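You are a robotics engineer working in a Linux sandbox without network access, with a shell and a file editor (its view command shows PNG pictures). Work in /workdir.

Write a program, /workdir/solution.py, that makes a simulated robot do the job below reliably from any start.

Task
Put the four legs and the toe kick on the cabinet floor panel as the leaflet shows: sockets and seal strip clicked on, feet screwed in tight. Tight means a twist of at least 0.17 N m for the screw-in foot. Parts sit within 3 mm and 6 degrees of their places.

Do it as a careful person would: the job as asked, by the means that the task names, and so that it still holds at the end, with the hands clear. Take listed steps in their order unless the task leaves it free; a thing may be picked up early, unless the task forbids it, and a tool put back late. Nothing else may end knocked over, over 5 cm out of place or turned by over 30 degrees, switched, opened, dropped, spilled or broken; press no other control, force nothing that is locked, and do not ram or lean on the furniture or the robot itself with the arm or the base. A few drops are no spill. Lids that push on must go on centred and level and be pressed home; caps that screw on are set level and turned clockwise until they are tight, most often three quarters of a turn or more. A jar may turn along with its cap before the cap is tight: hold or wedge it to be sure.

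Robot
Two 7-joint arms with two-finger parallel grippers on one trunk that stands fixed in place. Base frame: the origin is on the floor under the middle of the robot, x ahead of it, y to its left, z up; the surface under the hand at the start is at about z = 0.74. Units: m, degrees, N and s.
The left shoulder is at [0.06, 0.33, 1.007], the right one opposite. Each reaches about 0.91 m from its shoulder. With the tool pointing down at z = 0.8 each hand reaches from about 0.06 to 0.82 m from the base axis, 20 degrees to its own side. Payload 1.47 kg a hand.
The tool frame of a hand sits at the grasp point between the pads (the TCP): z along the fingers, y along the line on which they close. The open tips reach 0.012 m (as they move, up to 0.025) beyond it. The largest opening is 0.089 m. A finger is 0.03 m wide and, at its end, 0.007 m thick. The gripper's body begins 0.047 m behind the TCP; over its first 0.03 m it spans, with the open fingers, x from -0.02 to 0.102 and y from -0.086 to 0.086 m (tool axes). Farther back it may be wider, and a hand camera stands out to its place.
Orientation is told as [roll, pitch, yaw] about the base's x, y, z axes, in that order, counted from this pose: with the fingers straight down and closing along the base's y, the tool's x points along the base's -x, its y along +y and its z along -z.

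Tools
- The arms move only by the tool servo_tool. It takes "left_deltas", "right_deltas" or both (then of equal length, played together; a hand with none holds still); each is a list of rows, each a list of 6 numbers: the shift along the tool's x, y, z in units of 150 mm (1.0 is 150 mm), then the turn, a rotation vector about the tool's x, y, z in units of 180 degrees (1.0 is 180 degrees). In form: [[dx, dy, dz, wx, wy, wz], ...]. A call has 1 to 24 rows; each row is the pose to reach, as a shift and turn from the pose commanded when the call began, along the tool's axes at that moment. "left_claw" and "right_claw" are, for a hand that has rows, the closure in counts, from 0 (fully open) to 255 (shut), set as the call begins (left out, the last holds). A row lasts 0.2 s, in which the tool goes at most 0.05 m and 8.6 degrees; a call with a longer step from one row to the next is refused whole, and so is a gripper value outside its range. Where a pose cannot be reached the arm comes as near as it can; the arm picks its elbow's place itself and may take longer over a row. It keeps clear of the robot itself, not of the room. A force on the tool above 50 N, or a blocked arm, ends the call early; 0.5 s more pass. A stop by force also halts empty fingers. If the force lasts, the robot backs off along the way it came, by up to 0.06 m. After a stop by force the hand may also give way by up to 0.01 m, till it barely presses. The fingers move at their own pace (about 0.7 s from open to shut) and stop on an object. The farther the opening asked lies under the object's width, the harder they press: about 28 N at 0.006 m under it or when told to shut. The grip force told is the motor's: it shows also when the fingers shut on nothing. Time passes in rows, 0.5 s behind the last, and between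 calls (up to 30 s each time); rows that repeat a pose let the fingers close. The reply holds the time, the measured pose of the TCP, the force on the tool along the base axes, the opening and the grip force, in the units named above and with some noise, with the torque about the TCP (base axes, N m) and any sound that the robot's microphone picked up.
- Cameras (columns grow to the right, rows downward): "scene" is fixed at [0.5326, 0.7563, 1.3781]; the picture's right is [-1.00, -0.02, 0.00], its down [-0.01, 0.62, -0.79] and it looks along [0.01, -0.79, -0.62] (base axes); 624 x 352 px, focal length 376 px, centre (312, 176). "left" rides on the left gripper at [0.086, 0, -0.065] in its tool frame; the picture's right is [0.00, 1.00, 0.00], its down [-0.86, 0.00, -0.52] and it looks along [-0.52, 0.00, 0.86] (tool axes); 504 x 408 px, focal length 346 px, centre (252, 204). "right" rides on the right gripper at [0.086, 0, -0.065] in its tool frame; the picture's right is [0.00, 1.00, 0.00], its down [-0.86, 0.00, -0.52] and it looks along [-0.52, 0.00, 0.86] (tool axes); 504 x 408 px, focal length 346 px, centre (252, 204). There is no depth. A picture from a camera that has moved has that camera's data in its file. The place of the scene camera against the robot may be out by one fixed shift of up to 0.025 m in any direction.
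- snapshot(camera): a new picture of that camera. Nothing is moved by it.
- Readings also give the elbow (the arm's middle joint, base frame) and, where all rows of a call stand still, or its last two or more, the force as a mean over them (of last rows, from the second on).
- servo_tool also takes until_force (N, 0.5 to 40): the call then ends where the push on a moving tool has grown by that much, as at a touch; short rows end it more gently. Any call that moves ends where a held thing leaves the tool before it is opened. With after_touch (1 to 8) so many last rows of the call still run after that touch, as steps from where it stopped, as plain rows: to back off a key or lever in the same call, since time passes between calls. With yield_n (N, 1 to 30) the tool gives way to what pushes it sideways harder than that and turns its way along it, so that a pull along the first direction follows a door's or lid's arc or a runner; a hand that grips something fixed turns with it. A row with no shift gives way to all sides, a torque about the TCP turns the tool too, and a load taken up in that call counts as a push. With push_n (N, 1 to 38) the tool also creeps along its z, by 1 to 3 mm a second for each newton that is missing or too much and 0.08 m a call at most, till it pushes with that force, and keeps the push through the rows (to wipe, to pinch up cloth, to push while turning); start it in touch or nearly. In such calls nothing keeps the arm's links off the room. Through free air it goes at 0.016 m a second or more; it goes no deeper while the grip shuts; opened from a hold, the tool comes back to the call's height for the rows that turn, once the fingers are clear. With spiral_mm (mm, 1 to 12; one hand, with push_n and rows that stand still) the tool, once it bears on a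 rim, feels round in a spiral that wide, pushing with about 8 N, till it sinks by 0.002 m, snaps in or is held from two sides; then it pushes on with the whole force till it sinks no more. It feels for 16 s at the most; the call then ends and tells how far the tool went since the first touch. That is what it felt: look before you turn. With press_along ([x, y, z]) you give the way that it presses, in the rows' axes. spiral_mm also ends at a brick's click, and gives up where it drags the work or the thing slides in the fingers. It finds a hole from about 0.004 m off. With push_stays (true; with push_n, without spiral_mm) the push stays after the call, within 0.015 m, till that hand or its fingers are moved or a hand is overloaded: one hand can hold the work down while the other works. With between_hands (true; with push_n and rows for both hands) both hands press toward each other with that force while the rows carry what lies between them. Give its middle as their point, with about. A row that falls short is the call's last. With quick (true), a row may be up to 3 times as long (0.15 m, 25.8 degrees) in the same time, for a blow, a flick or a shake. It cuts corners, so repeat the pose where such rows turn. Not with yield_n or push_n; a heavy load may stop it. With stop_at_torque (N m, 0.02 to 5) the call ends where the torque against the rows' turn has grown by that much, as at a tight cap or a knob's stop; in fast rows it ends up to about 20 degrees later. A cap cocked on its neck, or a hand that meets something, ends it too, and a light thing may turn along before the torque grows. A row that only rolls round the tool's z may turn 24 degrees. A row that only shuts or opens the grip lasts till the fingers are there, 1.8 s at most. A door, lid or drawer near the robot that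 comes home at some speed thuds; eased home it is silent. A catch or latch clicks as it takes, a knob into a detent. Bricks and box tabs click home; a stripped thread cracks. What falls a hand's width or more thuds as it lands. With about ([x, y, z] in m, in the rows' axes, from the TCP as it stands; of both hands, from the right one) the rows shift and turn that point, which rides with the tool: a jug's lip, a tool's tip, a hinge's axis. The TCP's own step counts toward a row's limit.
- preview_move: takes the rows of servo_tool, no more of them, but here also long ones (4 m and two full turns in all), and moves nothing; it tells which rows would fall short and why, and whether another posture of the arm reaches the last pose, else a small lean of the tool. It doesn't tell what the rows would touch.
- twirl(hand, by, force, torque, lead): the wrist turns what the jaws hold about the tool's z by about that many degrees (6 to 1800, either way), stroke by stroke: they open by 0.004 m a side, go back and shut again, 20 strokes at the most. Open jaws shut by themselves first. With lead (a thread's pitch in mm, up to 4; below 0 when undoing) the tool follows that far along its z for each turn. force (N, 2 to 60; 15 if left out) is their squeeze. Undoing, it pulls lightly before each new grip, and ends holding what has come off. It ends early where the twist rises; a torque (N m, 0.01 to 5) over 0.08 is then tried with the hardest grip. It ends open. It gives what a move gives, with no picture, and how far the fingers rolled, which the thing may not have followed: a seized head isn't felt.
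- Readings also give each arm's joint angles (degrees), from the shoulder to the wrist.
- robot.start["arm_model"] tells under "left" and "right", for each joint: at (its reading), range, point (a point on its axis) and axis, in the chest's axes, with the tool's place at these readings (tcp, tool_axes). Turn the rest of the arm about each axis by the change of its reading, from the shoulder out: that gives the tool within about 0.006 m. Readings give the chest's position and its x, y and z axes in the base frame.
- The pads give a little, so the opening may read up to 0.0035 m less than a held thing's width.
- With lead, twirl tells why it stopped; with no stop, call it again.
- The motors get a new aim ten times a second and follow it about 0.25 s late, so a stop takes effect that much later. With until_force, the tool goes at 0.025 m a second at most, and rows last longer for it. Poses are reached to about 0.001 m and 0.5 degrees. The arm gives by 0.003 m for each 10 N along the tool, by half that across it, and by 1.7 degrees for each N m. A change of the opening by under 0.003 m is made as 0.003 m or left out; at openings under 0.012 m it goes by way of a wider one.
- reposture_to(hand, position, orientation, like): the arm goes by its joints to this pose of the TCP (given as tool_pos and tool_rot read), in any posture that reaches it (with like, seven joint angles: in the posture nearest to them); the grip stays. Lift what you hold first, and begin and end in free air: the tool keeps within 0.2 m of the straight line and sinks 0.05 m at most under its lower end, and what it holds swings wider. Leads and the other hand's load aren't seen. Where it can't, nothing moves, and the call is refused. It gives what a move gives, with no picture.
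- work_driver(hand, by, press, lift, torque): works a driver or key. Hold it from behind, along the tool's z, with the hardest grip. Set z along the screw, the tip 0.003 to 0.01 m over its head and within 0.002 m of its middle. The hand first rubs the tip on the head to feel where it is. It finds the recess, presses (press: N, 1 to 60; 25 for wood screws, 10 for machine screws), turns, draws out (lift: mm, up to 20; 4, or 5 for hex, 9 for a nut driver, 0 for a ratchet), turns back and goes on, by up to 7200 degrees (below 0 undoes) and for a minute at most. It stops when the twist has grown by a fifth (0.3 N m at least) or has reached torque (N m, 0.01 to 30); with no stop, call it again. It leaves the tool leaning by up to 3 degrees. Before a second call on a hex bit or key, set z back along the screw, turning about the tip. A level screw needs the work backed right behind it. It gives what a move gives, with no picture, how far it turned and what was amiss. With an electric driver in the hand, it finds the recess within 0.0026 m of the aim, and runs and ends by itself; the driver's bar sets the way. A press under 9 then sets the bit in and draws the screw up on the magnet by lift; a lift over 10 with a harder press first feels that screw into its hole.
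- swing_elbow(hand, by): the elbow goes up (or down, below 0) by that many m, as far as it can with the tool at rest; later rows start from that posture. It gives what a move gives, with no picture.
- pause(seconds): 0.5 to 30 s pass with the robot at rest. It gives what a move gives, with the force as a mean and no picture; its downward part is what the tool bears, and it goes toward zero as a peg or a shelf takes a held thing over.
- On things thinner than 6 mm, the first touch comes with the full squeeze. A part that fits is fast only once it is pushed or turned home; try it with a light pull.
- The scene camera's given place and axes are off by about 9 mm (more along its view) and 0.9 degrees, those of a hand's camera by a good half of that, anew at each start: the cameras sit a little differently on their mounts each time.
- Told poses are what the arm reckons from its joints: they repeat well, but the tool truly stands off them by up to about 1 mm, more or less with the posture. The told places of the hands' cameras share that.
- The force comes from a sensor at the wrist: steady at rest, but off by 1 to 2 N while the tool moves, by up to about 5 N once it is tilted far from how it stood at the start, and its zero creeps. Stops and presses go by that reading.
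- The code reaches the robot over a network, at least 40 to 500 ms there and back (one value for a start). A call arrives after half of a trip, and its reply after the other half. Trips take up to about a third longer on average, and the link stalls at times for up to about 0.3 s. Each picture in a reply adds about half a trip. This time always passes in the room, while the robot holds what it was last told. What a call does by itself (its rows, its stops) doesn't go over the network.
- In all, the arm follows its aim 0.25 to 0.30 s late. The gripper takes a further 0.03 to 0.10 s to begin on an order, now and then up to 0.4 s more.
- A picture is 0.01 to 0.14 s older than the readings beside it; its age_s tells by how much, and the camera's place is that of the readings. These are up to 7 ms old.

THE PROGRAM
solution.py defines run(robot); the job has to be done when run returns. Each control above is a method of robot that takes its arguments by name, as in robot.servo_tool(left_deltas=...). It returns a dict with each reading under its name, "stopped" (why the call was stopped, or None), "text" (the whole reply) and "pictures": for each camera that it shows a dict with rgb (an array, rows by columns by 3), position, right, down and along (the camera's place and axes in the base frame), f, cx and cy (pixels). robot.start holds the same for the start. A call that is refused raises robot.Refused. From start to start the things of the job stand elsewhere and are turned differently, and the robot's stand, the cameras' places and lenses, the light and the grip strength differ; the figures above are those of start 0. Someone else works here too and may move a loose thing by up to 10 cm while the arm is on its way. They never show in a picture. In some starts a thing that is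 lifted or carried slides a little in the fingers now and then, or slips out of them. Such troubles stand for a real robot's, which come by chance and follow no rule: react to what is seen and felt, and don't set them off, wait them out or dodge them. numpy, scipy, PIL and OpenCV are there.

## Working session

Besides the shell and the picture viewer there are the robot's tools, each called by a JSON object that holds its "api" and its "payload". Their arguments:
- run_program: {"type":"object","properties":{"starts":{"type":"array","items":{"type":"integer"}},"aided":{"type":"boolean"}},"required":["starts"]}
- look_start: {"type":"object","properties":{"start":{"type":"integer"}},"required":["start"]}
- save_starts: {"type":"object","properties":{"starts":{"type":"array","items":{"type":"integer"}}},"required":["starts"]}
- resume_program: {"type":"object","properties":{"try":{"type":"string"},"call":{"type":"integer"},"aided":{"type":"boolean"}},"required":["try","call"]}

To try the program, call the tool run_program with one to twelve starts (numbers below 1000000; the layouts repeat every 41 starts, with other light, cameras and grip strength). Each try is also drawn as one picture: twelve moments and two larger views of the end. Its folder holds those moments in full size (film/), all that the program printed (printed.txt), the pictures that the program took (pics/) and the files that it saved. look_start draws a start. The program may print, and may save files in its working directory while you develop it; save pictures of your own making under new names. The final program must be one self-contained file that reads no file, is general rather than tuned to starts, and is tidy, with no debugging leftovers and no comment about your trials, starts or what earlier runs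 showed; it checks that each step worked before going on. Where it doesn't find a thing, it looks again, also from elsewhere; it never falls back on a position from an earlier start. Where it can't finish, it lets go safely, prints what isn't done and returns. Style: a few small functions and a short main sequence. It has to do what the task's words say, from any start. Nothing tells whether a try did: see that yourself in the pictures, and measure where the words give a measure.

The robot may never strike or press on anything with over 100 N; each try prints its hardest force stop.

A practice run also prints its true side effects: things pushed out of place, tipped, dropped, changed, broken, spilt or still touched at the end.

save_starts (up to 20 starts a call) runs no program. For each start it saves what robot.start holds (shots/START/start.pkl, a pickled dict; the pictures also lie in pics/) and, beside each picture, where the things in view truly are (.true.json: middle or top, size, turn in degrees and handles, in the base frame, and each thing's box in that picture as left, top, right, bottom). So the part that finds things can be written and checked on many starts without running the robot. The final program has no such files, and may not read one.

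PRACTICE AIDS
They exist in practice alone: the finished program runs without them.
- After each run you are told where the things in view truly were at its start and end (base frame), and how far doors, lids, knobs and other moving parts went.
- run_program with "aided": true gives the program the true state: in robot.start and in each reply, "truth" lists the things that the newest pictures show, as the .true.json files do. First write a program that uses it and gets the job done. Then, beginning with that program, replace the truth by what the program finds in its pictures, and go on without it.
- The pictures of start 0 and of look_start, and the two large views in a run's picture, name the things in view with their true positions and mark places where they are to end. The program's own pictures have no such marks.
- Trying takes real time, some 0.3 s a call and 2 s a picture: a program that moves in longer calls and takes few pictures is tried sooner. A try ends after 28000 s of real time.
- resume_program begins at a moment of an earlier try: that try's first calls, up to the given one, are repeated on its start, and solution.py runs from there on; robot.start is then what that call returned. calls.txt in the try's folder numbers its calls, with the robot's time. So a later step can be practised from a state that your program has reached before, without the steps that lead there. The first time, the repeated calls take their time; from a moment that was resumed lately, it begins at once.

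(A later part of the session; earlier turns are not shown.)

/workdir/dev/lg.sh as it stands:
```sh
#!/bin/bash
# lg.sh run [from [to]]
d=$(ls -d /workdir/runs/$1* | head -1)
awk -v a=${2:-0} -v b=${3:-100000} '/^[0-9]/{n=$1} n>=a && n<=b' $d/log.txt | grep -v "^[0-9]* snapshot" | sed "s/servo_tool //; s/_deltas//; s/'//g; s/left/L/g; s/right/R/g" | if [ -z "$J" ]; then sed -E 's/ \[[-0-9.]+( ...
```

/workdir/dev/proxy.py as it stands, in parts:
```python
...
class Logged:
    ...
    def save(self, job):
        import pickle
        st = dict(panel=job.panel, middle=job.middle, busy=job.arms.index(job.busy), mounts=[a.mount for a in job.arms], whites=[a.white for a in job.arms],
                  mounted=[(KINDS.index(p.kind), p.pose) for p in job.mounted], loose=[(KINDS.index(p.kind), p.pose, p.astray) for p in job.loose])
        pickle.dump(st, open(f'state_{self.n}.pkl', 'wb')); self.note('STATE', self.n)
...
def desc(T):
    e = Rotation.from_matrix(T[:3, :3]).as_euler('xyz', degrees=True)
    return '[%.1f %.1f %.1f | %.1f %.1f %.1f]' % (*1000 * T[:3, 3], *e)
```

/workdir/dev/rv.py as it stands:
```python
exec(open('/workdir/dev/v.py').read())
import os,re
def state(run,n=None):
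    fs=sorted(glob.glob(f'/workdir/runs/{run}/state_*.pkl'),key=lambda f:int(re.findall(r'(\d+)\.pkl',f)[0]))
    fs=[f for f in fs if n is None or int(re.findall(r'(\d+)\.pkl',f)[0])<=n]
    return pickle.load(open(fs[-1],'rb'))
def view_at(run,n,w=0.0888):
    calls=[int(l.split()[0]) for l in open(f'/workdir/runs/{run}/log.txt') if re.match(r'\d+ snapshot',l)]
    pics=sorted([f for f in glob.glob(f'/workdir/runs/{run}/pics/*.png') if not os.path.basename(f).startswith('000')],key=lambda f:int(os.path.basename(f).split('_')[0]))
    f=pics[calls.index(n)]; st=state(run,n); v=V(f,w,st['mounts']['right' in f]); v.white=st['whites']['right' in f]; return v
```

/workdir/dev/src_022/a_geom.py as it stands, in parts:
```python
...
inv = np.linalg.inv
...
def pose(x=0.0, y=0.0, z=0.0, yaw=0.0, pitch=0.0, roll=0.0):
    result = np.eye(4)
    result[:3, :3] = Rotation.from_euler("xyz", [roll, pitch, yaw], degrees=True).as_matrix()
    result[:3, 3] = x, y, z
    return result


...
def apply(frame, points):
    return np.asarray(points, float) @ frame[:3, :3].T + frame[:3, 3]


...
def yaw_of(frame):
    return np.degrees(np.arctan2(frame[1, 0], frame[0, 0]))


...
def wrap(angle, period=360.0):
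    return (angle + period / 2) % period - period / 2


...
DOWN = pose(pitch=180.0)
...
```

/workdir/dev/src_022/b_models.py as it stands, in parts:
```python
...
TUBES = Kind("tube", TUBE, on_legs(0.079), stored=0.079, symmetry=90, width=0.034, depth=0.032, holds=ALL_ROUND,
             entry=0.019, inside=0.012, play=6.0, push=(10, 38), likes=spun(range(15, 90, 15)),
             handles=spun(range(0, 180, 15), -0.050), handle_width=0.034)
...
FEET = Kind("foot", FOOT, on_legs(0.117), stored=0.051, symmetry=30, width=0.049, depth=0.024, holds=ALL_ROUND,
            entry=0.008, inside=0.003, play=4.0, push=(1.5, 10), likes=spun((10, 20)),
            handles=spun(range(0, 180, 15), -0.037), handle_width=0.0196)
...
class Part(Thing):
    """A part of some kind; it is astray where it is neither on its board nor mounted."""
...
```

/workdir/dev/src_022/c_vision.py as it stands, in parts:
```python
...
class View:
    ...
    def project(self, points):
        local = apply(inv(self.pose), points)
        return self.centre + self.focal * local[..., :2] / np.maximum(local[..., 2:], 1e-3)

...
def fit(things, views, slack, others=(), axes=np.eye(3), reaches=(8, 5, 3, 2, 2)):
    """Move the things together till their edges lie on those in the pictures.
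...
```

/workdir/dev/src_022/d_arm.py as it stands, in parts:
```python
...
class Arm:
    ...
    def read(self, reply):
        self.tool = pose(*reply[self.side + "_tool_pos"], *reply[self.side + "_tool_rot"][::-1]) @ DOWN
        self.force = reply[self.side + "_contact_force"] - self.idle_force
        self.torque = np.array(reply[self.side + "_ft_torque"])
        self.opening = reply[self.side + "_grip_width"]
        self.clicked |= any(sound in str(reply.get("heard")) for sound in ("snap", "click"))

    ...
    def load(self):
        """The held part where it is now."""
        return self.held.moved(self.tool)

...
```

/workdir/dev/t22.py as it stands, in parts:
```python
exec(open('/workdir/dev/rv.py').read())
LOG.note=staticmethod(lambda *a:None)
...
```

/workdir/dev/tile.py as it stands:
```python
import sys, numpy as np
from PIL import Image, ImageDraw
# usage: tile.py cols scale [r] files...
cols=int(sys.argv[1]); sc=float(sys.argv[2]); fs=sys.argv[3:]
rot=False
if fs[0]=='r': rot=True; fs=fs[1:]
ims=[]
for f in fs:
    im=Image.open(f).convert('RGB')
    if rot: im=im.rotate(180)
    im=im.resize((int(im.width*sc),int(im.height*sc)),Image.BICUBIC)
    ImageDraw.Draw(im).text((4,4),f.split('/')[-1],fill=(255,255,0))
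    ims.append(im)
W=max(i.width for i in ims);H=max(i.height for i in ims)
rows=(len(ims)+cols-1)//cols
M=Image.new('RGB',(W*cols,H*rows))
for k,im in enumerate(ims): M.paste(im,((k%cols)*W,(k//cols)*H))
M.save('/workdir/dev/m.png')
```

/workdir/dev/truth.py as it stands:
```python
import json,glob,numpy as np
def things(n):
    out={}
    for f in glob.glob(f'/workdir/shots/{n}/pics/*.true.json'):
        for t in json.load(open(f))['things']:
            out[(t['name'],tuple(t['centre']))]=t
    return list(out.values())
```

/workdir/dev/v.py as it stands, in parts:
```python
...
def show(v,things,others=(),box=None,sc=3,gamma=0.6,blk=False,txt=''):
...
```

View /workdir/dev/m.png

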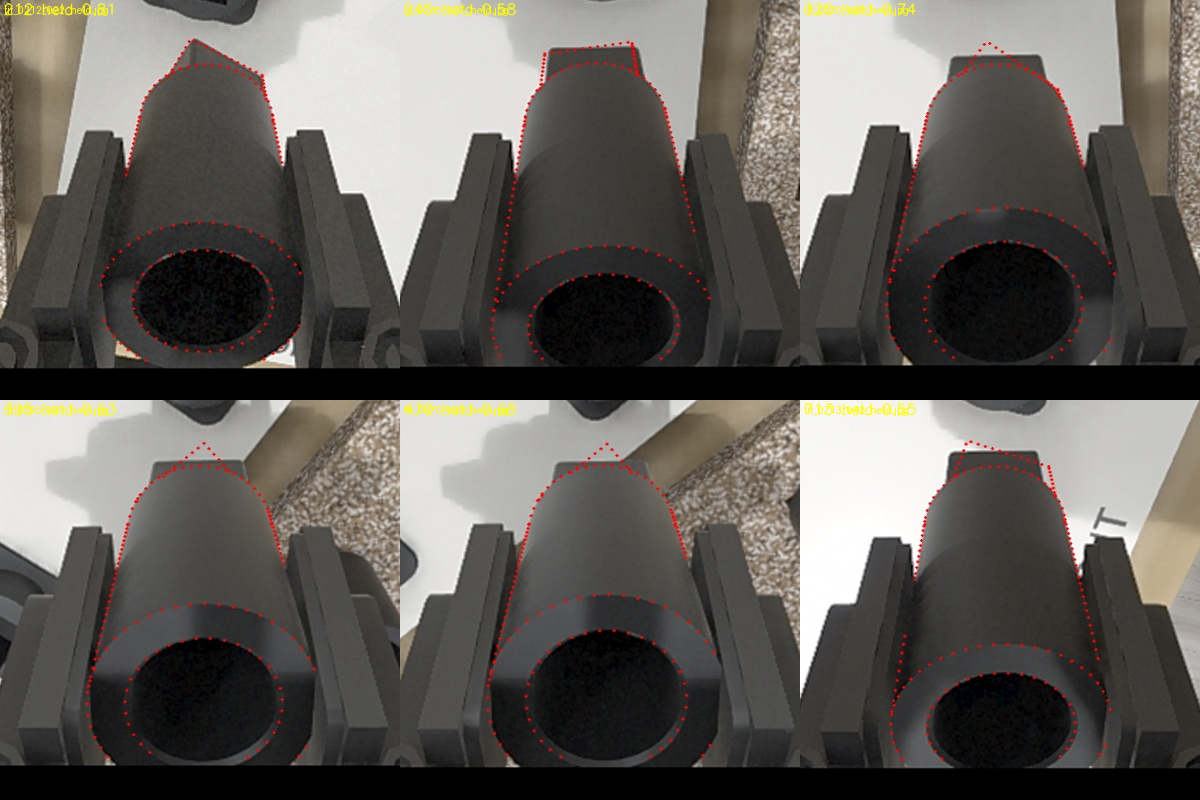

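```bash
cd /workdir; cat > dev/t23.py <<'E'
exec(open('/workdir/dev/rv.py').read())
def parse(s):
    v=[float(x) for x in s.replace('|',' ').split()]
    return pose(v[0]/1000,v[1]/1000,v[2]/1000,v[5],v[4],v[3])
def helds(kind, runs):
    for run in runs:
        n=0; first=True
        for l in open(f'/workdir/runs/{run}/log.txt'):
            if l[0].isdigit(): n=int(l.split()[0]); 
            if l.startswith('# ====='): first=True
            m=re.match(r'# held '+kind+r' in tool \[(.*?)\] moved \[(.*?)\] (\S+)',l)
            if m and first:
                first=False
                got=parse(m[1])@inv(DOWN); prior=got@inv(parse(m[2]))
                yield run,n,prior,got,float(m[3])
if __name__=='__main__':
    runs=sorted(os.path.basename(d) for d in glob.glob('/workdir/runs/022_*'))
    ims=[]
    for run,n,prior,got,s in helds('tube',runs):
        v=view_at(run,n,0.034)
        fr,sup=fit([Part(TUBES,v.tool@prior)],[v],(0.002,0.001,0.002,0.5,2,0.2),axes=v.tool[:3,:3])
        c=v.project(apply(fr,[0,0,-0.064]))
        ims.append(show(v,[Part(TUBES,fr)],box=(c[0],c[1],45),txt=f'{run[4:]} {n} {sup:.2f} {s:.2f} {wrap(yaw_of(inv(prior)@got),90):.0f}'))
        print(run,n,round(sup,2),s,round(wrap(yaw_of(inv(prior)@got),90),1),desc(inv(v.tool@prior)@fr))
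    save(ims[:24],6,0.55)
E
python3 dev/t23.py
```

```text
022_start0 220 0.64 0.74 2.8 [0.0002 0.0003 0.0002 | 0.3 -0.3 0.00]
022_start0 248 0.76 0.84 4.5 [0.0000 0.0018 0.0008 | -0.1 0.2 0.00]
022_start0 281 0.73 0.72 -0.1 [-0.0001 0.0011 0.0009 | 0.2 0.1 -0.00]
022_start0 311 0.23 0.88 -2.7 [-0.0001 0.0006 -0.0014 | 0.2 0.2 -0.00]
022_start11 272 0.77 0.78 -1.3 [-0.0004 0.0008 0.0000 | 0.5 0.2 -0.01]
022_start11 300 0.67 0.68 -0.4 [0.0000 -0.0001 0.0007 | -0.4 0.1 0.00]
022_start11 327 0.75 0.81 2.1 [-0.0002 -0.0001 0.0007 | -0.1 0.1 0.01]
022_start11 354 0.41 0.68 1.2 [0.0003 -0.0005 0.0007 | -2.4 -0.6 0.02]
022_start14 217 0.73 0.86 0.3 [0.0002 -0.0014 0.0022 | 0.1 -0.5 0.00]
022_start14 247 0.78 0.77 0.2 [-0.0008 0.0007 0.0011 | 0.2 0.1 -0.00]
022_start14 276 0.75 0.85 3.5 [0.0000 -0.0017 0.0012 | 0.2 -0.0 0.00]
022_start14 309 0.62 0.62 1.0 [0.0000 -0.0007 0.0007 | -0.1 -0.1 0.00]
022_start17 239 0.64 0.62 -0.6 [0.0002 0.0013 0.0019 | 0.2 -0.2 -0.00]
022_start17 272 0.78 0.81 -1.2 [0.0003 0.0014 0.0015 | 0.1 -0.1 -0.01]
022_start17 304 0.65 0.74 0.5 [-0.0007 0.0008 0.0017 | 0.3 0.2 0.01]
022_start17 333 0.75 0.89 -0.1 [-0.0014 0.0016 0.0009 | 0.0 0.1 -0.00]
022_start18 218 0.86 0.85 -0.2 [-0.0011 -0.0009 0.0005 | -0.1 0.1 -0.00]
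022_start18 247 0.64 0.72 0.5 [-0.0007 -0.0005 0.0016 | 0.2 -0.3 0.00]
022_start18 278 0.84 0.85 -0.2 [0.0002 -0.0012 0.0003 | 0.0 0.0 -0.00]
022_start18 311 0.72 0.73 0.2 [0.0002 -0.0011 -0.0001 | -0.1 -0.0 0.00]
022_start20 221 0.66 0.71 0.1 [-0.0003 0.0004 0.0012 | 0.1 0.1 0.00]
022_start20 253 0.75 0.83 0.9 [0.0013 0.0005 0.0024 | 0.5 0.2 0.01]
022_start20 285 0.7 0.75 1.1 [0.0013 0.0005 0.0019 | 0.5 0.1 0.01]
022_start20 313 0.81 0.93 -0.2 [-0.0006 0.0008 0.0016 | 0.1 -0.0 -0.00]
022_start21 286 0.75 0.76 0.0 [-0.0002 -0.0002 0.0009 | -0.2 -0.1 0.01]
022_start21 316 0.22 0.81 1.2 [-0.0010 0.0019 -0.0005 | 0.6 0.4 -0.04]
022_start21 345 0.82 0.83 0.4 [-0.0001 0.0018 0.0004 | -0.0 0.2 0.00]
022_start21 374 0.71 0.72 0.3 [-0.0004 0.0001 0.0008 | -0.0 0.2 -0.01]
022_start3 210 0.57 0.6 3.6 [-0.0003 -0.0002 0.0006 | 0.3 -0.3 -0.01]
022_start3 244 0.69 0.77 1.9 [-0.0003 -0.0001 0.0003 | 0.3 -0.2 -0.00]
022_start3 276 0.69 0.71 0.1 [-0.0005 -0.0007 0.0000 | -0.4 0.2 -0.00]
022_start3 302 0.78 0.87 0.0 [-0.0001 0.0002 0.0007 | 0.1 0.2 -0.00]
022_start5 255 0.76 0.85 0.4 [-0.0009 0.0014 0.0011 | 0.0 0.1 0.00]
022_start5 285 0.77 0.78 0.2 [-0.0008 0.0000 -0.0007 | -0.1 0.0 0.01]
022_start5 314 0.79 0.83 4.2 [-0.0005 0.0017 0.0011 | 0.0 -0.0 0.00]
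022_start5 348 0.61 0.77 -30.0 [0.0000 -0.0001 0.0007 | -0.1 -0.0 -0.00]
022_start6 212 0.6 0.81 -14.4 [0.0002 0.0009 0.0001 | 0.0 -0.1 -0.01]
022_start6 245 0.53 0.58 8.1 [-0.0004 -0.0005 0.0004 | -0.3 -0.5 0.06]
022_start6 684 0.68 0.66 -0.9 [0.0006 0.0012 0.0008 | 0.2 0.4 0.04]
022_start6 713 0.47 0.55 -4.9 [0.0008 -0.0002 0.0004 | 0.5 -0.3 0.05]
022_start7 215 0.79 0.79 0.0 [0.0002 0.0007 0.0019 | 0.3 0.1 0.01]
022_start7 244 0.64 0.64 0.5 [-0.0007 0.0004 0.0017 | 0.1 -0.1 -0.02]
022_start7 275 0.68 0.74 -0.7 [-0.0002 0.0004 0.0011 | 0.2 -0.0 -0.01]
022_start7 302 0.8 0.78 -1.3 [-0.0007 0.0008 0.0015 | -0.0 -0.8 -0.00]
022_start9 212 0.69 0.83 -0.2 [0.0001 0.0005 0.0013 | -0.2 0.1 -0.00]
022_start9 241 0.77 0.78 0.3 [0.0008 -0.0006 0.0024 | 0.1 0.1 0.00]
022_start9 270 0.7 0.81 -3.4 [-0.0000 0.0012 0.0009 | -0.3 0.1 0.00]
022_start9 303 0.61 0.67 0.0 [0.0004 -0.0000 0.0005 | 0.1 0.1 -0.00]
```

View /workdir/dev/m.png

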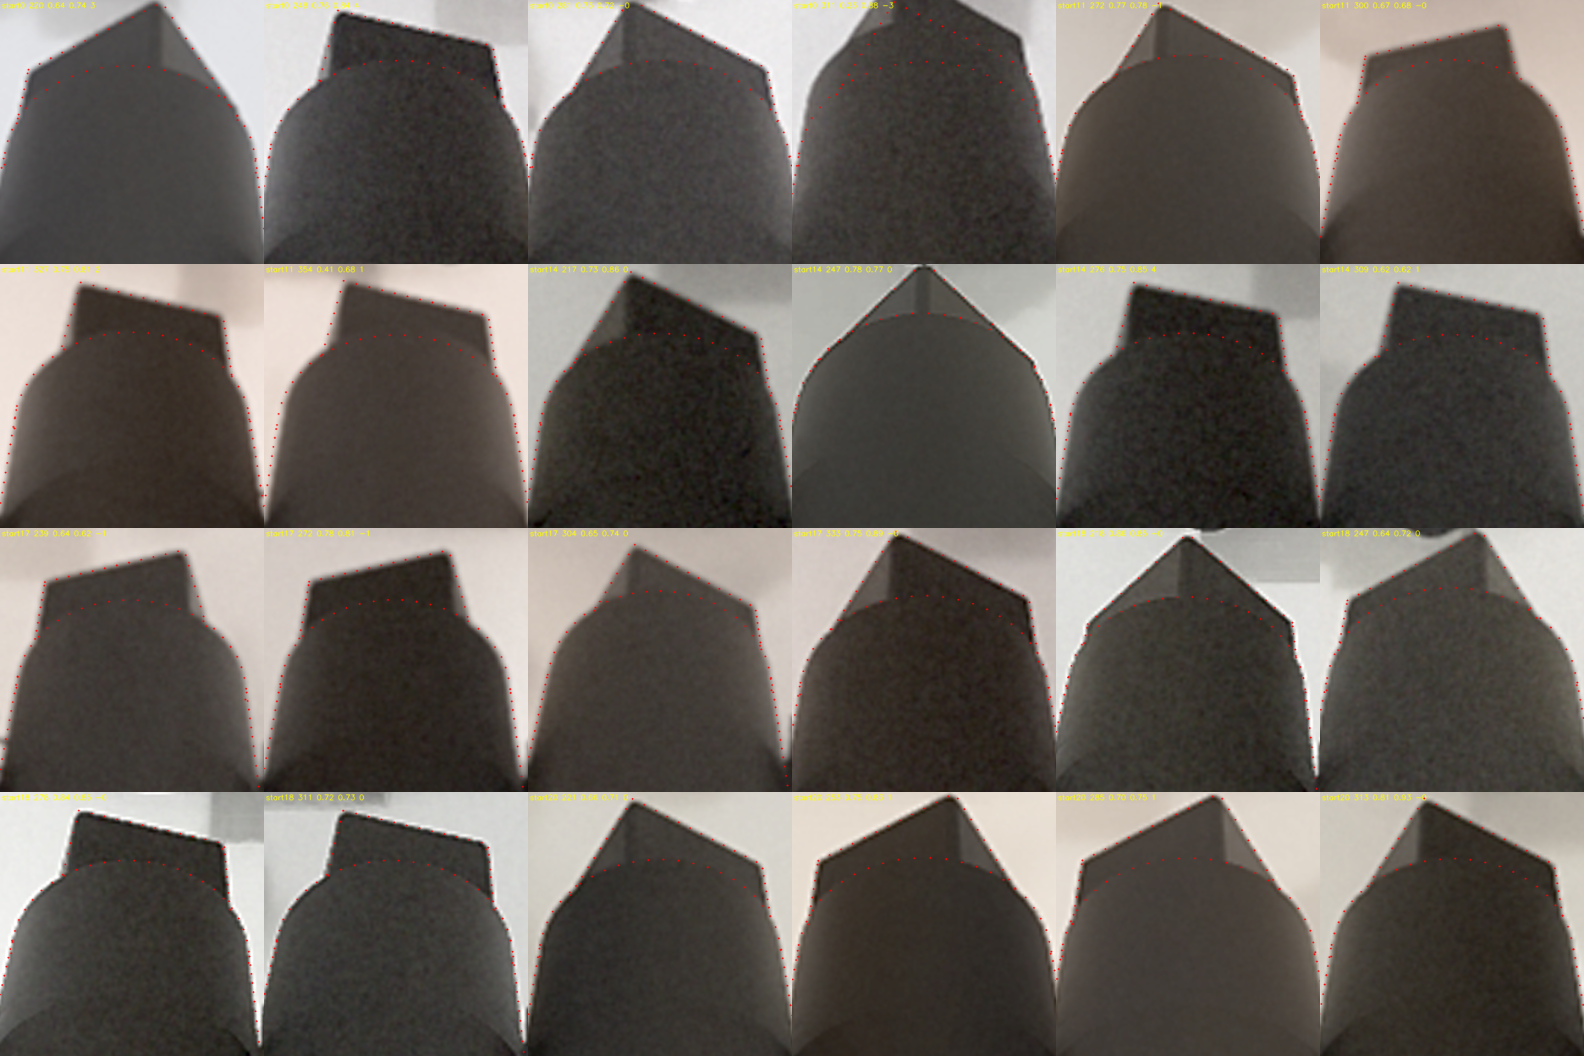

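```bash
cd /workdir; grep -h "loose tube" runs/022_start*/log.txt | awk '{print $(NF-1)}' | tr -d ']' | sort -n | tr '\n' ' '; echo; W=210 dev/lg.sh 022_start21 442 470 | grep -v candidate; R=runs/022_start21; python3 dev/tile.py 4 1 $R/fit_0445*.jpg $R/fit_0453*.jpg $R/fit_0470*.jpg $R/fit_05[0-9][0-9]*loose.jpg
```

```text
-1.1 -0.6 -0.4 -0.3 -0.3 -0.2 -0.2 -0.2 -0.1 -0.1 -0.1 -0.1 -0.1 -0.1 -0.1 -0.1 -0.1 -0.1 -0.1 -0.1 -0.0 -0.0 -0.0 -0.0 -0.0 -0.0 -0.0 -0.0 -0.0 -0.0 -0.0 0.0 0.0 0.0 0.0 0.0 0.1 0.1 0.1 0.1 0.1 0.1 0.2 0.2 0.2 0.3 14.9 29.9 74.7 
# panel [622.1 0.2 755.3 | 0.1 0.1 -89.2] 0.81
# mate [0.2 -0.3 -0.0 | -0.0 0.0 0.0] 0.77
# check clip [0.5 0.7 0.4 | 0.0 -0.1 -0.7] 0.71
# STATE 442
# ===== foot L cost 3.4 [505.3 -293.9 790.3 | -0.0 -0.0 9.9] -> [-105.0 100.0 117.0 | 0.0 0.0 180.0] lean 21
443 L_claw=0,L=12 t=746.8 | [0.4798,-0.2634,0.8839] [0.0,20.9,130.0] [-0.9,-2.5,-0.7] [0.33,-0.16,0.11] 0.0888 >> stops so far: 1
444 pause seconds=0.5 t=748.0 | [0.4799,-0.263,0.884] [0.0,20.9,130.0] [-0.9,-2.5,-0.6] [0.35,-0.16,0.11] 0.0888 | [0.3,-0.4782,1.0373] [0.0,0.1,180.0] [-0.3,0.0,0.2] [0.01,-0.06,-0.01] 0.0888 >> stops so far: 
# loose foot [-0.3 -1.7 -0.1 | -0.0 -0.0 0.3] 0.49
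446 L_claw=62,L=4 t=749.8 | [0.5035,-0.2934,0.8234] [0.0,21.1,130.0] [-0.9,-2.6,0.4] [0.37,-0.13,0.11] 0.0677 >> stops so far: 1
447 until_force=6,L=7 t=751.9 | [0.5026,-0.2921,0.7894] [-0.1,20.9,130.0] [-1.0,-2.4,-0.5] [0.34,-0.16,0.12] 0.0677 >> stops so far: 1
448 L=1 t=752.9 | [0.5028,-0.2921,0.7906] [0.0,20.9,130.0] [-1.0,-2.5,-0.7] [0.34,-0.18,0.12] 0.0677 >> stops so far: 1
449 L_claw=254,L=1 t=754.7 | [0.5029,-0.2921,0.7907] [0.0,20.9,130.0] [-1.0,-2.5,-0.6] [0.35,-0.17,0.12] 0.0495 >> stops so far: 1
450 until_force=40,L=6 t=756.6 | [0.5021,-0.293,0.8162] [0.0,20.9,130.0] [-1.1,-2.5,-1.1] [0.33,-0.19,0.11] 0.0495 >> stops so far: 1
451 L=15 t=760.4 | [0.6861,0.0868,0.9671] [-0.3,21.4,-149.1] [-0.4,0.8,-1.6] [-0.05,-0.14,-0.06] 0.0495 >> stops so far: 1
452 pause seconds=0.5 t=761.6 | [0.6859,0.0861,0.9673] [-0.2,21.3,-149.2] [-0.2,0.5,-1.6] [-0.02,-0.12,-0.05] 0.0495 | [0.2999,-0.4783,1.0373] [0.0,0.1,180.0] [0.1,0.0,0.2] [0.0,0.0,-0.01] 0.0888 >> stops so fa
# held-wide 0.54 0.6 [1.0 -2.6 -2.1 | 15.8 8.7 0.9]
# held foot in tool [4.8 -0.7 6.8 | -33.4 17.5 112.6] moved [1.9 -1.9 -4.1 | 13.9 8.6 2.8] 0.6
# panel [622.3 -1.3 757.1 | 0.0 -0.1 -89.4] 0.78
# mate [-0.3 -0.1 -0.0 | -0.0 -0.0 -0.0] 0.45
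454 L=3 t=767.7 | [0.7144,0.1015,0.9101] [-1.6,37.2,-151.9] [-0.4,1.5,-1.4] [-0.1,-0.16,-0.15] 0.0495 >> stops so far: 1
455 until_force=8,L=4 t=769.2 | [0.7143,0.1012,0.8915] [-1.7,37.1,-151.9] [-0.2,1.5,-1.4] [-0.1,-0.14,-0.14] 0.0495 >> stops so far: 1
456 L=1 t=770.2 | [0.7144,0.1014,0.8886] [-1.1,37.1,-152.0] [-0.3,1.7,-1.5] [-0.11,-0.14,-0.14] 0.0495 >> stops so far: 1
457 L=1 t=771.1 | [0.7145,0.1007,0.8865] [-1.3,37.2,-152.0] [-0.2,1.4,-1.5] [-0.09,-0.14,-0.14] 0.0495 >> stops so far: 1
458 until_force=3.0,L=7 t=773.4 | [0.7142,0.1002,0.8805] [-1.3,37.2,-152.0] [-0.3,1.5,-0.5] [-0.08,-0.16,-0.12] 0.0495 >> stops so far: 1 / row 7: TOUCH; cmd=line
# off [-0.4 0.4 3.9 | -0.1 0.1 -0.1]
459 L=4 t=774.9 | [0.7147,0.1004,0.8803] [-1.0,37.4,-151.9] [-0.9,1.4,3.8] [-0.04,-0.2,-0.11] 0.0495 >> stops so far: 1
# off [-0.2 -0.1 3.8 | -0.4 0.2 -0.2]
460 L=2 t=776.0 | [0.7144,0.1002,0.8802] [-1.0,37.6,-151.9] [-0.9,1.7,5.0] [-0.04,-0.23,-0.13] 0.0495 >> stops so far: 1
# off [-0.4 0.2 3.7 | -0.5 0.1 -0.2]
461 L=2 t=777.1 | [0.7143,0.1006,0.8801] [-0.9,37.6,-151.8] [-0.8,0.9,6.2] [-0.05,-0.21,-0.12] 0.0495 >> stops so far: 1
462 stop_at_torque=0.2,L=6 t=779.0 | [0.7142,0.0994,0.88] [-1.1,37.5,-148.6] [-0.6,1.1,6.0] [-0.06,-0.22,-0.13] 0.0495 >> stops so far: 1
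# off [-0.8 0.6 3.5 | -0.4 0.1 3.2]
463 L=2 t=780.2 | [0.7139,0.0999,0.88] [-1.1,37.5,-148.6] [-0.4,0.4,6.1] [-0.05,-0.23,-0.14] 0.0495 >> stops so far: 1
464 stop_at_torque=0.2,L=12 t=783.3 | [0.7136,0.1011,0.8793] [-1.3,37.6,-156.3] [-1.8,0.4,6.4] [-0.02,-0.21,-0.11] 0.0495 >> stops so far: 1
# off [0.0 0.6 2.8 | -0.4 -0.1 -4.4]
# off [0.0 0.6 2.8 | -0.4 -0.1 -4.4] F 8
465 L=2 t=784.4 | [0.7128,0.1006,0.8794] [-1.2,37.6,-156.3] [-0.8,1.0,0.0] [-0.04,-0.16,-0.1] 0.0495 >> stops so far: 1
466 L_claw=61,L=1 t=785.5 | [0.7128,0.1006,0.8794] [-1.2,37.6,-156.3] [-0.3,1.0,-1.0] [-0.04,-0.15,-0.1] 0.0673 >> stops so far: 1
467 L=4 t=787.0 | [0.7133,0.1001,0.9115] [-1.2,37.6,-156.3] [-0.3,1.2,-1.2] [-0.07,-0.15,-0.13] 0.0673 >> stops so far: 1
468 L_claw=0,L=4 t=788.5 | [0.6622,0.0686,0.9557] [-1.7,37.1,-152.2] [-0.3,1.3,-1.4] [-0.07,-0.17,-0.14] 0.0888 >> stops so far: 1
469 pause seconds=0.5 t=789.7 | [0.6625,0.0691,0.9556] [-1.8,37.1,-152.2] [-0.2,1.5,-1.2] [-0.1,-0.15,-0.14] 0.0888 | [0.2999,-0.4783,1.0373] [0.0,0.1,180.0] [0.0,0.2,0.3] [-0.03,0.0,-0.01] 0.0888 >> stops so f
# panel [622.7 -1.2 757.2 | 0.0 -0.0 -89.6] 0.8
# mate [0.0 0.0 0.0 | 0.0 0.0 0.0] 0.0
# check foot [-1.9 1.9 -0.0 | 0.0 0.0 10.3] 0.29
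# TROUBLE the foot is not seen in its place
```

View /workdir/dev/m.png

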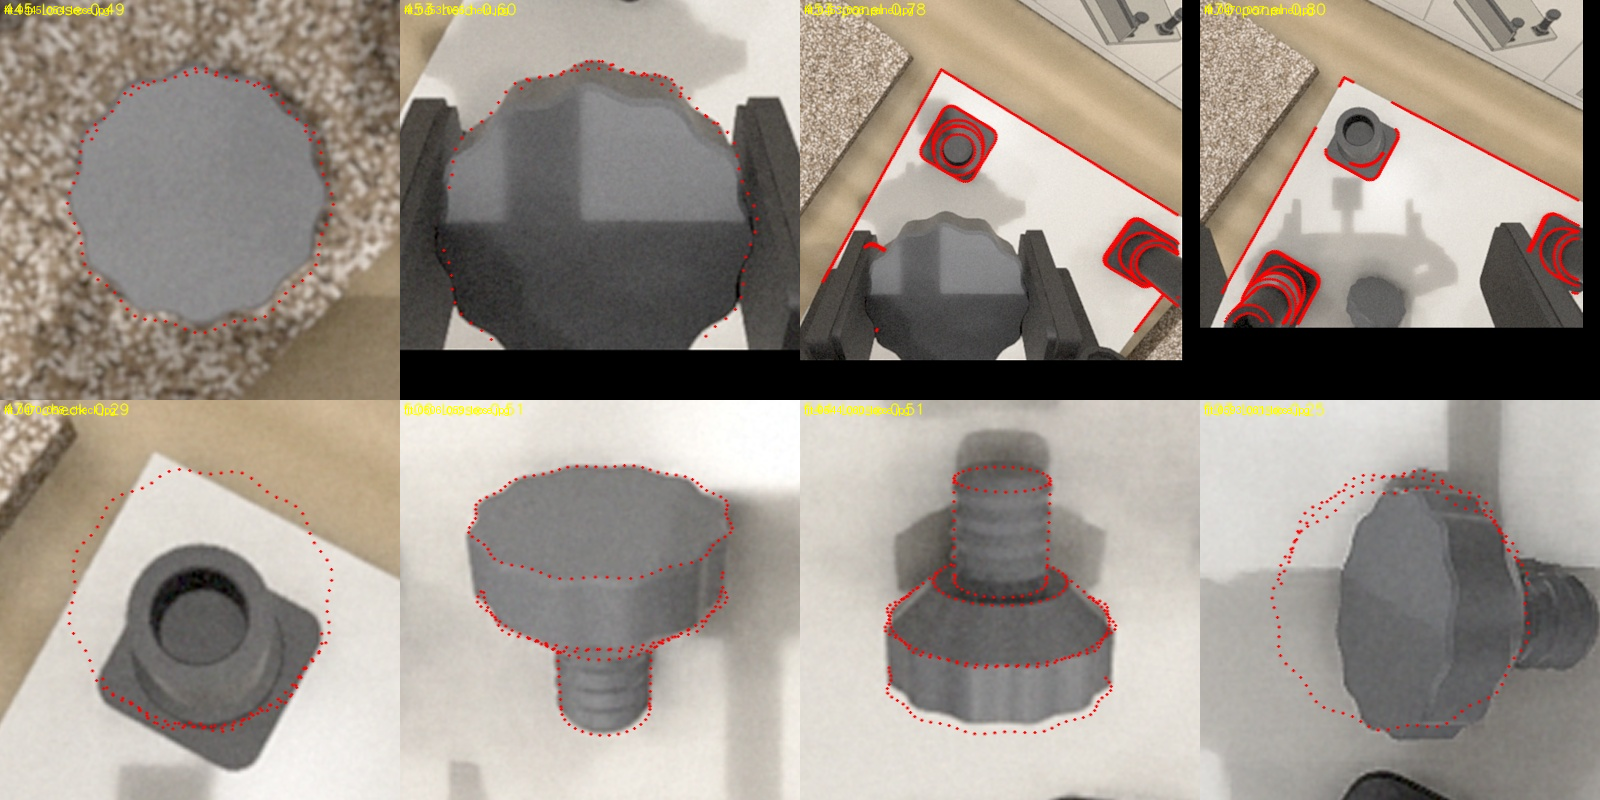

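```bash
cd /workdir; J=1 W=330 dev/lg.sh 022_start6 538 546 | grep -v candidate; J=1 W=330 dev/lg.sh 022_start6 576 600 | grep -v candidate;  W=200 dev/lg.sh 022_start21 503 509 | grep -v candidate
```

```text
538 R=2 t=773.7 | [0.7153,-0.1114,0.8476] [0.5,18.3,-129.5] [-0.3,0.3,7.3] [0.08,0.04,0.0] 0.034 [11.9,40.0,5.6,85.4,9.9,39.8,-41.6]
539 stop_at_torque=0.2,R=6 t=775.5 | [0.7158,-0.1109,0.8478] [0.6,18.1,-123.7] [-0.3,1.6,7.7] [0.09,0.07,-0.01] 0.034 [10.1,40.9,7.5,83.6,9.6,41.9,-47.4]
# off [-1.2 0.5 19.3 | 0.4 0.2 6.0]
540 R=2 t=776.4 | [0.7155,-0.1111,0.8478] [0.7,18.3,-123.7] [1.1,1.0,6.6] [0.15,-0.07,-0.01] 0.034 [10.0,40.8,7.6,84.0,9.7,41.5,-47.5]
541 stop_at_torque=0.2,R=12 t=779.5 | [0.7152,-0.1113,0.8476] [0.7,18.3,-135.6] [-0.3,-1.4,7.0] [-0.02,0.01,-0.01] 0.034 [14.2,39.2,3.2,87.0,9.4,37.7,-34.4]
# off [0.2 0.7 19.1 | 0.6 0.3 -5.9]
542 R=3 t=780.6 | [0.715,-0.1115,0.8534] [0.8,18.0,-135.5] [0.1,-0.1,-1.1] [0.05,0.0,0.02] 0.034 [14.4,38.7,3.1,86.7,9.1,38.7,-34.2]
# TROUBLE the tube does not go in
543 R=11 t=783.5 | [0.5917,-0.223,0.8727] [0.0,7.0,-92.8] [-0.4,-0.2,-1.0] [0.03,-0.07,0.01] 0.034 [1.3,18.8,8.4,109.8,5.4,50.3,-81.3]
544 until_force=5,R=16 t=786.9 | [0.5921,-0.2227,0.8259] [0.0,7.0,-92.9] [-0.3,-0.2,-0.8] [0.04,-0.04,0.01] 0.034 [1.4,23.2,8.5,111.8,5.2,43.9,-81.6] >> row 14: TOUCH; cmd=line
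545 R_claw=105,R=1 t=787.9 | [0.5922,-0.2226,0.826] [0.0,7.1,-92.9] [-0.3,-0.1,-0.4] [0.03,-0.05,0.01] 0.0524 [1.4,23.2,8.5,111.8,5.2,43.9,-81.6]
546 R=5 t=789.4 | [0.5921,-0.2225,0.8667] [0.0,7.1,-92.9] [0.2,-0.1,-0.4] [0.02,0.02,0.01] 0.0524 [1.1,19.3,8.7,110.0,5.3,49.5,-81.2]
576 L=12 t=870.6 | [0.3002,0.4779,1.0366] [0.2,-0.2,-179.8] [0.2,-0.6,-0.4] [0.07,0.04,0.02] 0.0888 [32.5,-58.3,-39.9,136.4,-33.0,94.1,6.4]
577 reposture_to hand=L,position=[0.3, 0.479, 1.037],orientation=[0.0, -0.0, 180.0],like=[0.0, -30.0, 0.0, 130.0, 0.0, 70.0, 0.0] t=872.1 | [0.2999,0.4787,1.0365] [-0.2,0.1,179.8] [0.2,-0.3,-0.3] [0.03,0.04,0.02] 0.0888 [-5.8,-42.1,-18.6,139.1,-12.6,81.6,-18.2]
578 R_claw=0,R=15 t=875.8 | [0.6014,-0.1643,0.8872] [5.2,15.1,90.3] [-0.4,-0.2,-0.4] [0.02,-0.06,0.03] 0.0884 [7.3,32.2,18.9,86.7,-22.2,75.1,122.9]
579 pause seconds=0.5 t=876.8 | [0.3004,0.4788,1.0369] [-0.2,0.1,179.8] [-0.4,-0.2,-0.5] [0.03,-0.03,0.01] 0.0888 [-5.6,-42.0,-18.7,139.0,-12.7,81.5,-18.1] | [0.6013,-0.1644,0.8871] [5.2,15.0,90.3] [-0.5,-0.2,-0.4] [0.01,-0.08,0.03] 0.0884 [7.2,32.1,18.9,86.8,-22.2,75.1,122.8]
# loose tube [-0.0 1.8 -0.4 | -0.8 -0.7 -1.1] 0.62
581 R_claw=105,R=4 t=878.4 | [0.5944,-0.1906,0.8273] [4.1,13.8,89.5] [-0.2,-0.2,0.2] [0.04,-0.06,0.01] 0.0524 [5.1,32.2,16.7,96.9,-22.8,63.1,123.3]
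582 until_force=6,R=8 t=880.5 | [0.591,-0.1916,0.7915] [4.2,13.8,89.5] [-0.3,-0.5,-0.4] [0.06,-0.05,0.02] 0.0524 [5.6,34.9,15.6,98.8,-24.0,58.6,124.8]
583 R=1 t=881.3 | [0.5914,-0.1903,0.7917] [3.9,14.3,89.5] [-0.3,-0.3,0.0] [0.04,-0.06,0.02] 0.0524 [6.1,35.0,15.4,98.5,-24.4,58.8,125.3]
584 R_claw=254,R=1 t=883.0 | [0.5915,-0.1903,0.7918] [3.9,14.3,89.5] [-0.6,-0.3,-0.1] [0.04,-0.09,0.03] 0.0336 [6.1,35.0,15.4,98.5,-24.4,58.8,125.3]
585 until_force=40,R=6 t=884.7 | [0.5909,-0.1906,0.817] [3.9,14.3,89.5] [-0.1,-0.5,-0.7] [0.05,-0.02,0.02] 0.0336 [5.9,32.4,15.7,98.1,-23.2,61.6,124.1]
586 R=11 t=887.5 | [0.4198,-0.1,1.0805] [0.3,-0.1,89.5] [-0.1,0.2,-0.6] [-0.03,-0.01,0.01] 0.0336 [5.5,-10.9,24.1,108.9,4.8,81.4,119.0]
587 L_claw=105,L=1 t=888.6 | [0.3002,0.4787,1.0369] [-0.2,0.1,179.8] [0.3,-0.2,-0.8] [0.02,0.05,0.02] 0.052 [-5.7,-42.1,-18.6,139.0,-12.7,81.6,-18.1]
588 reposture_to hand=R,position=[0.451, -0.018, 1.07],orientation=[-9.22, -37.995, 95.688],like=[0.0, -30.0, 0.0, 130.0, 0.0, 70.0, 0.0] t=890.7 | [0.4517,-0.0185,1.069] [-9.1,-38.1,95.8] [-0.1,0.0,-0.9] [0.06,-0.03,0.0] 0.0336 [-50.8,-34.8,60.7,121.6,70.3,76.9,77.0]
589 reposture_to hand=L,position=[0.44, 0.074, 1.16],orientation=[38.369, 7.18, -179.887],like=[0.0, -30.0, 0.0, 130.0, 0.0, 70.0, 0.0] t=893.1 | [0.4392,0.075,1.1603] [38.2,7.4,180.0] [0.1,-0.7,-2.0] [-0.11,-0.01,0.02] 0.052 [31.1,-20.9,-9.7,117.5,32.6,65.2,9.6]
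590 L=3 t=894.2 | [0.4449,0.0419,1.1207] [38.4,6.9,-179.5] [0.2,-1.3,-1.8] [-0.03,0.01,0.03] 0.052 [32.6,-17.7,-7.1,121.3,35.2,57.4,9.1]
591 until_force=5,L=9 t=897.3 | [0.4496,0.0167,1.0889] [38.4,7.0,-179.4] [0.2,-1.0,-1.7] [-0.06,0.01,0.01] 0.052 [33.9,-14.2,-5.3,123.2,37.7,51.5,7.7]
592 L_claw=254,L=1 t=898.3 | [0.4497,0.0167,1.089] [38.4,6.9,-179.4] [0.5,-0.5,-2.0] [-0.18,0.04,-0.08] 0.0336 [33.9,-14.2,-5.3,123.2,37.6,51.4,7.7]
593 R_claw=107,R=1 t=899.2 | [0.4516,-0.0182,1.0695] [-9.2,-38.1,95.8] [-0.1,0.0,-0.6] [0.08,-0.02,0.01] 0.0512 [-50.6,-34.7,60.5,121.6,70.2,76.8,77.1]
594 R=8 t=901.4 | [0.4435,-0.0678,1.1318] [-9.2,-38.1,95.8] [-0.2,0.0,-0.4] [0.07,-0.03,-0.02] 0.0512 [-48.3,-34.5,48.2,117.4,64.1,86.8,78.6]
595 reposture_to hand=R,position=[0.3, -0.478, 1.037],orientation=[0.0, -0.0, 180.0],like=[0.0, -30.0, 0.0, 130.0, 0.0, 70.0, 0.0] t=904.0 | [0.3003,-0.4784,1.0376] [-0.2,0.0,179.9] [-0.1,0.3,-0.4] [-0.02,-0.01,0.02] 0.0512 [-5.6,-41.9,-18.8,138.8,-12.4,81.8,-18.0]
596 reposture_to hand=L,position=[0.42, 0.099, 1.08],orientation=[0.0, -0.0, 180.0],like=[0.0, -30.0, 0.0, 130.0, 0.0, 70.0, 0.0] t=905.4 | [0.4205,0.099,1.08] [0.2,0.1,-179.9] [0.6,-0.9,-0.8] [0.12,0.1,0.01] 0.0336 [7.0,-10.9,22.9,109.1,4.4,80.8,29.0]
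597 L=13 t=908.1 | [0.5429,-0.0754,0.9612] [0.0,-0.4,116.2] [-0.6,-0.9,-0.7] [0.11,-0.08,0.02] 0.0 [20.7,36.4,29.5,71.3,-17.6,77.0,-14.4] >> heard: thud / row 11: the held thing L the tool; cmd=meas
# TROUBLE the tube slipped out of the fingers
598 L_claw=203,L=1 t=909.0 | [0.5426,-0.0751,0.9612] [0.0,-0.5,116.3] [-0.3,-0.5,-0.4] [0.06,-0.02,0.01] 0.018 [20.7,36.3,29.4,71.4,-17.6,77.1,-14.4] >> heard: thud
599 L=5 t=910.6 | [0.5419,-0.0753,1.0009] [0.0,-0.5,116.2] [0.1,-0.8,-0.7] [0.12,0.02,0.02] 0.018 [22.2,36.3,29.4,64.6,-17.2,83.5,-15.1]
600 L_claw=0,L=9 t=913.6 | [0.6084,0.0083,1.0606] [-0.2,24.9,78.7] [-0.2,-1.1,-1.1] [0.06,-0.01,0.02] 0.0888 [-5.7,33.4,42.5,69.1,1.6,76.3,-71.5]
503 reposture_to hand=R,position=[0.3, -0.478, 1.037],orientation=[0.0, -0.0, 180.0],like=[0.0, -30.0, 0.0, 130.0, 0.0, 70.0, 0.0] t=885.8 | [0.3003,-0.4784,1.0374] [0.1,-0.2,-179.8] [-0.3,0.1,0.3] [-
504 L_claw=0,L=17 t=890.6 | [0.5552,-0.0048,0.8828] [-9.2,14.7,-166.8] [0.0,0.9,-1.3] [-0.06,-0.07,-0.04] 0.0888 >> stops so far: 1
505 pause seconds=0.5 t=891.9 | [0.5552,-0.0049,0.8828] [-9.2,14.7,-166.8] [-0.1,1.0,-1.4] [-0.07,-0.08,-0.05] 0.0888 | [0.3001,-0.4784,1.0374] [0.1,-0.1,-179.9] [0.1,0.1,0.6] [-0.01,0.02,-0.01] 0.088
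# loose foot [1.5 -0.2 -0.4 | -1.3 0.5 -0.3] 0.51
507 L_claw=147,L=4 t=893.9 | [0.5775,0.0105,0.838] [-8.8,15.8,-166.2] [-0.2,1.0,-1.7] [-0.06,-0.1,-0.04] 0.0376 >> stops so far: 1
508 until_force=6,L=11 t=896.2 | [0.5769,0.0145,0.8124] [-8.8,16.2,-166.1] [-0.5,1.1,-0.7] [-0.04,-0.1,-0.03] 0.0383 >> stops so far: 1 / row 8: TOUCH; cmd=line
# TROUBLE the fingers met something on the way down to the foot
509 L_claw=93,L=1 t=898.1 | [0.5761,0.014,0.8115] [-8.8,16.1,-166.1] [0.0,1.0,-1.4] [-0.08,-0.07,-0.04] 0.0561 >> stops so far: 1
```

```bash
cd /workdir; python3 -c "
import pickle,glob
s=pickle.load(open('shots/0/start.pkl','rb'))
import pprint
pprint.pprint(s['arm_model'],width=200)
print(s.keys())
"; cat dev/reach.py | head -60
```

```text
{'left': {'at': [40.17, -12.45, -13.36, 114.14, -2.98, 78.05, -152.22],
          'axis': [[0.0, 0.0, -1.0], [0.645, 0.7641, 0.0], [0.1647, -0.139, -0.9765], [0.4552, 0.889, -0.0498], [-0.8659, 0.455, 0.2081], [0.4654, 0.8851, 0.0011], [0.0005, -0.0015, 1.0]],
          'point': [[0.06, 0.33, 0.0], [0.06, 0.33, 0.0], [0.0117, 0.3707, 0.2861], [0.0577, 0.3478, 0.2971], [0.3703, 0.188, 0.3016], [0.3703, 0.188, 0.3016], [0.4376, 0.1528, 0.2045]],
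          'range': [[-175.0, 175.0], [-116.0, 118.0], [-175.0, 175.0], [-3.0, 181.0], [-175.0, 175.0], [-95.0, 178.0], [-175.0, 175.0]],
          'slides': [False, False, False, False, False, False, False],
          'tcp': [0.4375, 0.153, 0.0547],
          'tool_axes': [[-1.0, -0.0009, 0.0005], [-0.0009, 1.0, 0.0015], [-0.0005, 0.0015, -1.0]]},
 'right': {'at': [86.45, -46.49, -51.23, 117.77, -34.53, 94.67, -137.32],
           'axis': [[0.0, 0.0, 1.0], [-0.9981, 0.0619, 0.0], [-0.0449, -0.7239, 0.6884], [-0.5918, 0.5745, 0.5655], [0.7331, 0.6753, 0.0812], [-0.6776, 0.7355, 0.0006], [-0.0006, 0.0003, -1.0]],
           'point': [[0.06, -0.33, 0.0], [0.06, -0.33, 0.0], [0.0468, -0.5421, 0.2017], [0.0891, -0.5221, 0.2256], [0.3661, -0.3266, 0.317], [0.3661, -0.3266, 0.317], [0.422, -0.2751, 0.2199]],
           'range': [[-175.0, 175.0], [-116.0, 118.0], [-175.0, 175.0], [-3.0, 181.0], [-175.0, 175.0], [-95.0, 178.0], [-175.0, 175.0]],
           'slides': [False, False, False, False, False, False, False],
           'tcp': [0.4219, -0.2751, 0.0701],
           'tool_axes': [[-1.0, 0.0004, 0.0006], [0.0004, 1.0, 0.0003], [-0.0006, 0.0003, -1.0]]}}
dict_keys(['stopped', 'text', 't', 'left_tool_pos', 'left_tool_rot', 'left_contact_force', 'left_ft_torque', 'left_grip_width', 'left_grasp_force', 'left_joint angles', 'left_elbow', 'right_tool_pos', 'right_tool_rot', 'right_contact_force', 'right_ft_torque', 'right_grip_width', 'right_grasp_force', 'right_joint angles', 'right_elbow', 'chest position', 'chest axes', 'pictures', 'arm_model'])
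import sys; sys.path.insert(0,'/workdir/dev')
from truth import *
S={'L':np.array([0.06,0.33]),'R':np.array([0.06,-0.33])}
for n in range(30):
    T=things(n); p=[t for t in T if 'panel' in t['name']][0]
    a=np.radians(p['yaw']); R=np.array([[np.cos(a),-np.sin(a)],[np.sin(a),np.cos(a)]])
    legs=[p['centre'][:2]+R@[x,y] for y in(-0.055,0.1) for x in(-0.105,0.105)]
    s='%2d (%.2f %5.2f %4d) '%(n,*p['centre'][:2],p['yaw'])
    s+=' '.join('%d/%d'%(1000*np.linalg.norm(l-S['L']),1000*np.linalg.norm(l-S['R'])) for l in legs)
    for nm,h in(('leg socket','L'),('toe kick clip','L'),('toe kick','L'),('leg tube','R'),('screw-in foot','R'),('strip','R')):
        d=[np.linalg.norm(np.array(t['centre'][:2])-S[h]) for t in T if t['name']==nm or (nm=='strip' and nm in t['name'])]
        s+='  %s%d:%d'%(nm.split()[-1][0],len(d),1000*max(d) if d else 0)
    print(s)
print(set(t['name'] for t in T))
```

```bash
cd /workdir; cat > dev/t24.py <<'E'
import re,glob,os,numpy as np
from collections import defaultdict
sup=defaultdict(list)
for d in sorted(glob.glob('/workdir/runs/02[12]_*')):
    n=0;wide=''
    for l in open(d+'/log.txt'):
        if l[0].isdigit(): n=int(l.split()[0])
        if l.startswith('# held-wide'): wide=' '.join(l.split()[2:4])
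        m=re.match(r'# held (socket|tube|clip|foot|toe kick|seal strip) (?:in tool \[(.*?)\] )?moved \[(.*?)\] (.*)',l)
        if m:
            v=np.array([float(x) for x in m[3].replace('|',' ').split()])
            sup[m[1]].append(float(m[4].split()[0]))
            if np.abs(v[:3]).max()>2.6 or np.abs(v[3:5]).max()>2.5: print(os.path.basename(d),n,m[1],m[3],m[4],'wide',wide)
            wide=''
for k,v in sup.items(): print(k,len(v),np.percentile(v,[0,10,50,90,100]))
E
python3 dev/t24.py; grep -c "slipped" runs/0{19,20,21,22}_*/printed.txt | grep -v ":0"
```

```text
021_start14 562 foot -2.7 -0.7 -0.9 | -0.0 -0.6 -1.7 0.58 wide 0.58 0.58
021_start14 1014 seal strip 0.0 0.1 -3.0 | 0.0 0.0 -0.0 0.78 wide 0.78 0.78
021_start14 1176 seal strip 0.1 -0.3 -8.2 | -0.0 0.0 -0.0 0.51 wide 0.36 0.51
021_start5 716 seal strip 0.0 -0.3 -3.0 | -0.0 -0.0 0.1 0.9 wide 0.9 0.87
022_start0 311 tube 1.1 0.5 -11.5 | 0.1 0.4 -2.7 0.88 wide 0.35 0.88
022_start11 354 tube -0.1 -0.4 -2.7 | -0.3 0.1 1.2 0.68 wide 
022_start11 588 foot -0.1 3.5 -0.9 | -1.0 0.0 -1.2 0.65 wide 
022_start14 572 foot -3.3 -0.5 -1.0 | -0.1 -0.8 -2.1 0.56 wide 0.56 0.56
022_start17 207 socket -0.3 0.1 -3.5 | 0.0 -0.1 0.5 0.63 wide 
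022_start17 740 toe kick 0.0 -0.3 -2.7 | -0.0 0.0 0.0 0.53 0.47 wide 
022_start18 392 foot -2.4 2.9 -1.9 | -1.4 0.8 29.9 0.67 wide 0.58 0.67
022_start18 546 foot -2.7 0.2 -0.0 | 0.0 -0.9 -1.2 0.67 wide 
022_start21 128 socket -0.8 -2.5 0.8 | 8.0 -1.6 -1.1 0.61 wide 0.53 0.61
022_start21 316 tube -5.2 4.4 -2.2 | -0.0 -0.7 1.2 0.81 wide 0.44 0.81
022_start21 453 foot 1.9 -1.9 -4.1 | 13.9 8.6 2.8 0.6 wide 0.54 0.6
022_start5 731 toe kick -0.0 -0.4 -3.0 | -0.0 0.0 0.1 0.74 0.38 wide 
022_start6 320 tube -0.5 -3.8 0.4 | 5.2 -6.3 45.8 0.74 wide 0.39 0.74
022_start7 381 foot 1.4 0.1 -1.6 | -1.3 4.5 28.8 0.68 wide 
022_start9 575 foot -0.8 3.6 -1.9 | -0.9 0.0 -0.5 0.56 wide 0.56 0.58
socket 56 [0.5   0.575 0.66  0.73  0.77 ]
tube 60 [0.55  0.63  0.77  0.851 0.93 ]
clip 26 [0.51  0.54  0.6   0.655 0.67 ]
foot 45 [0.44  0.56  0.6   0.696 0.74 ]
toe kick 11 [0.37 0.43 0.55 0.72 0.74]
seal strip 16 [0.51  0.735 0.805 0.91  0.93 ]
runs/022_start0/printed.txt:1
runs/022_start21/printed.txt:1
runs/022_start5/printed.txt:1
runs/022_start6/printed.txt:1
```

```bash
cd /workdir; cat > dev/t25.py <<'E'
exec(open('/workdir/dev/t23.py').read().split("if __name__")[0])
runs=sorted(os.path.basename(d) for d in glob.glob('/workdir/runs/022_*'))
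ims=[]
H=list(helds('foot',runs))
for run,n,prior,got,s in H[::5][:8]:
    v=view_at(run,n,0.0495)
    fr=v.tool@got
    c=v.project(apply(fr,[0,0,-0.005]))
    ims.append(show(v,[Part(FEET,fr)],box=(c[0],c[1]-25,125),txt=f'{run[4:]} {n} {s:.2f}'))
save(ims,4,0.85)
E
python3 dev/t25.py
```

```text
(no output)
```

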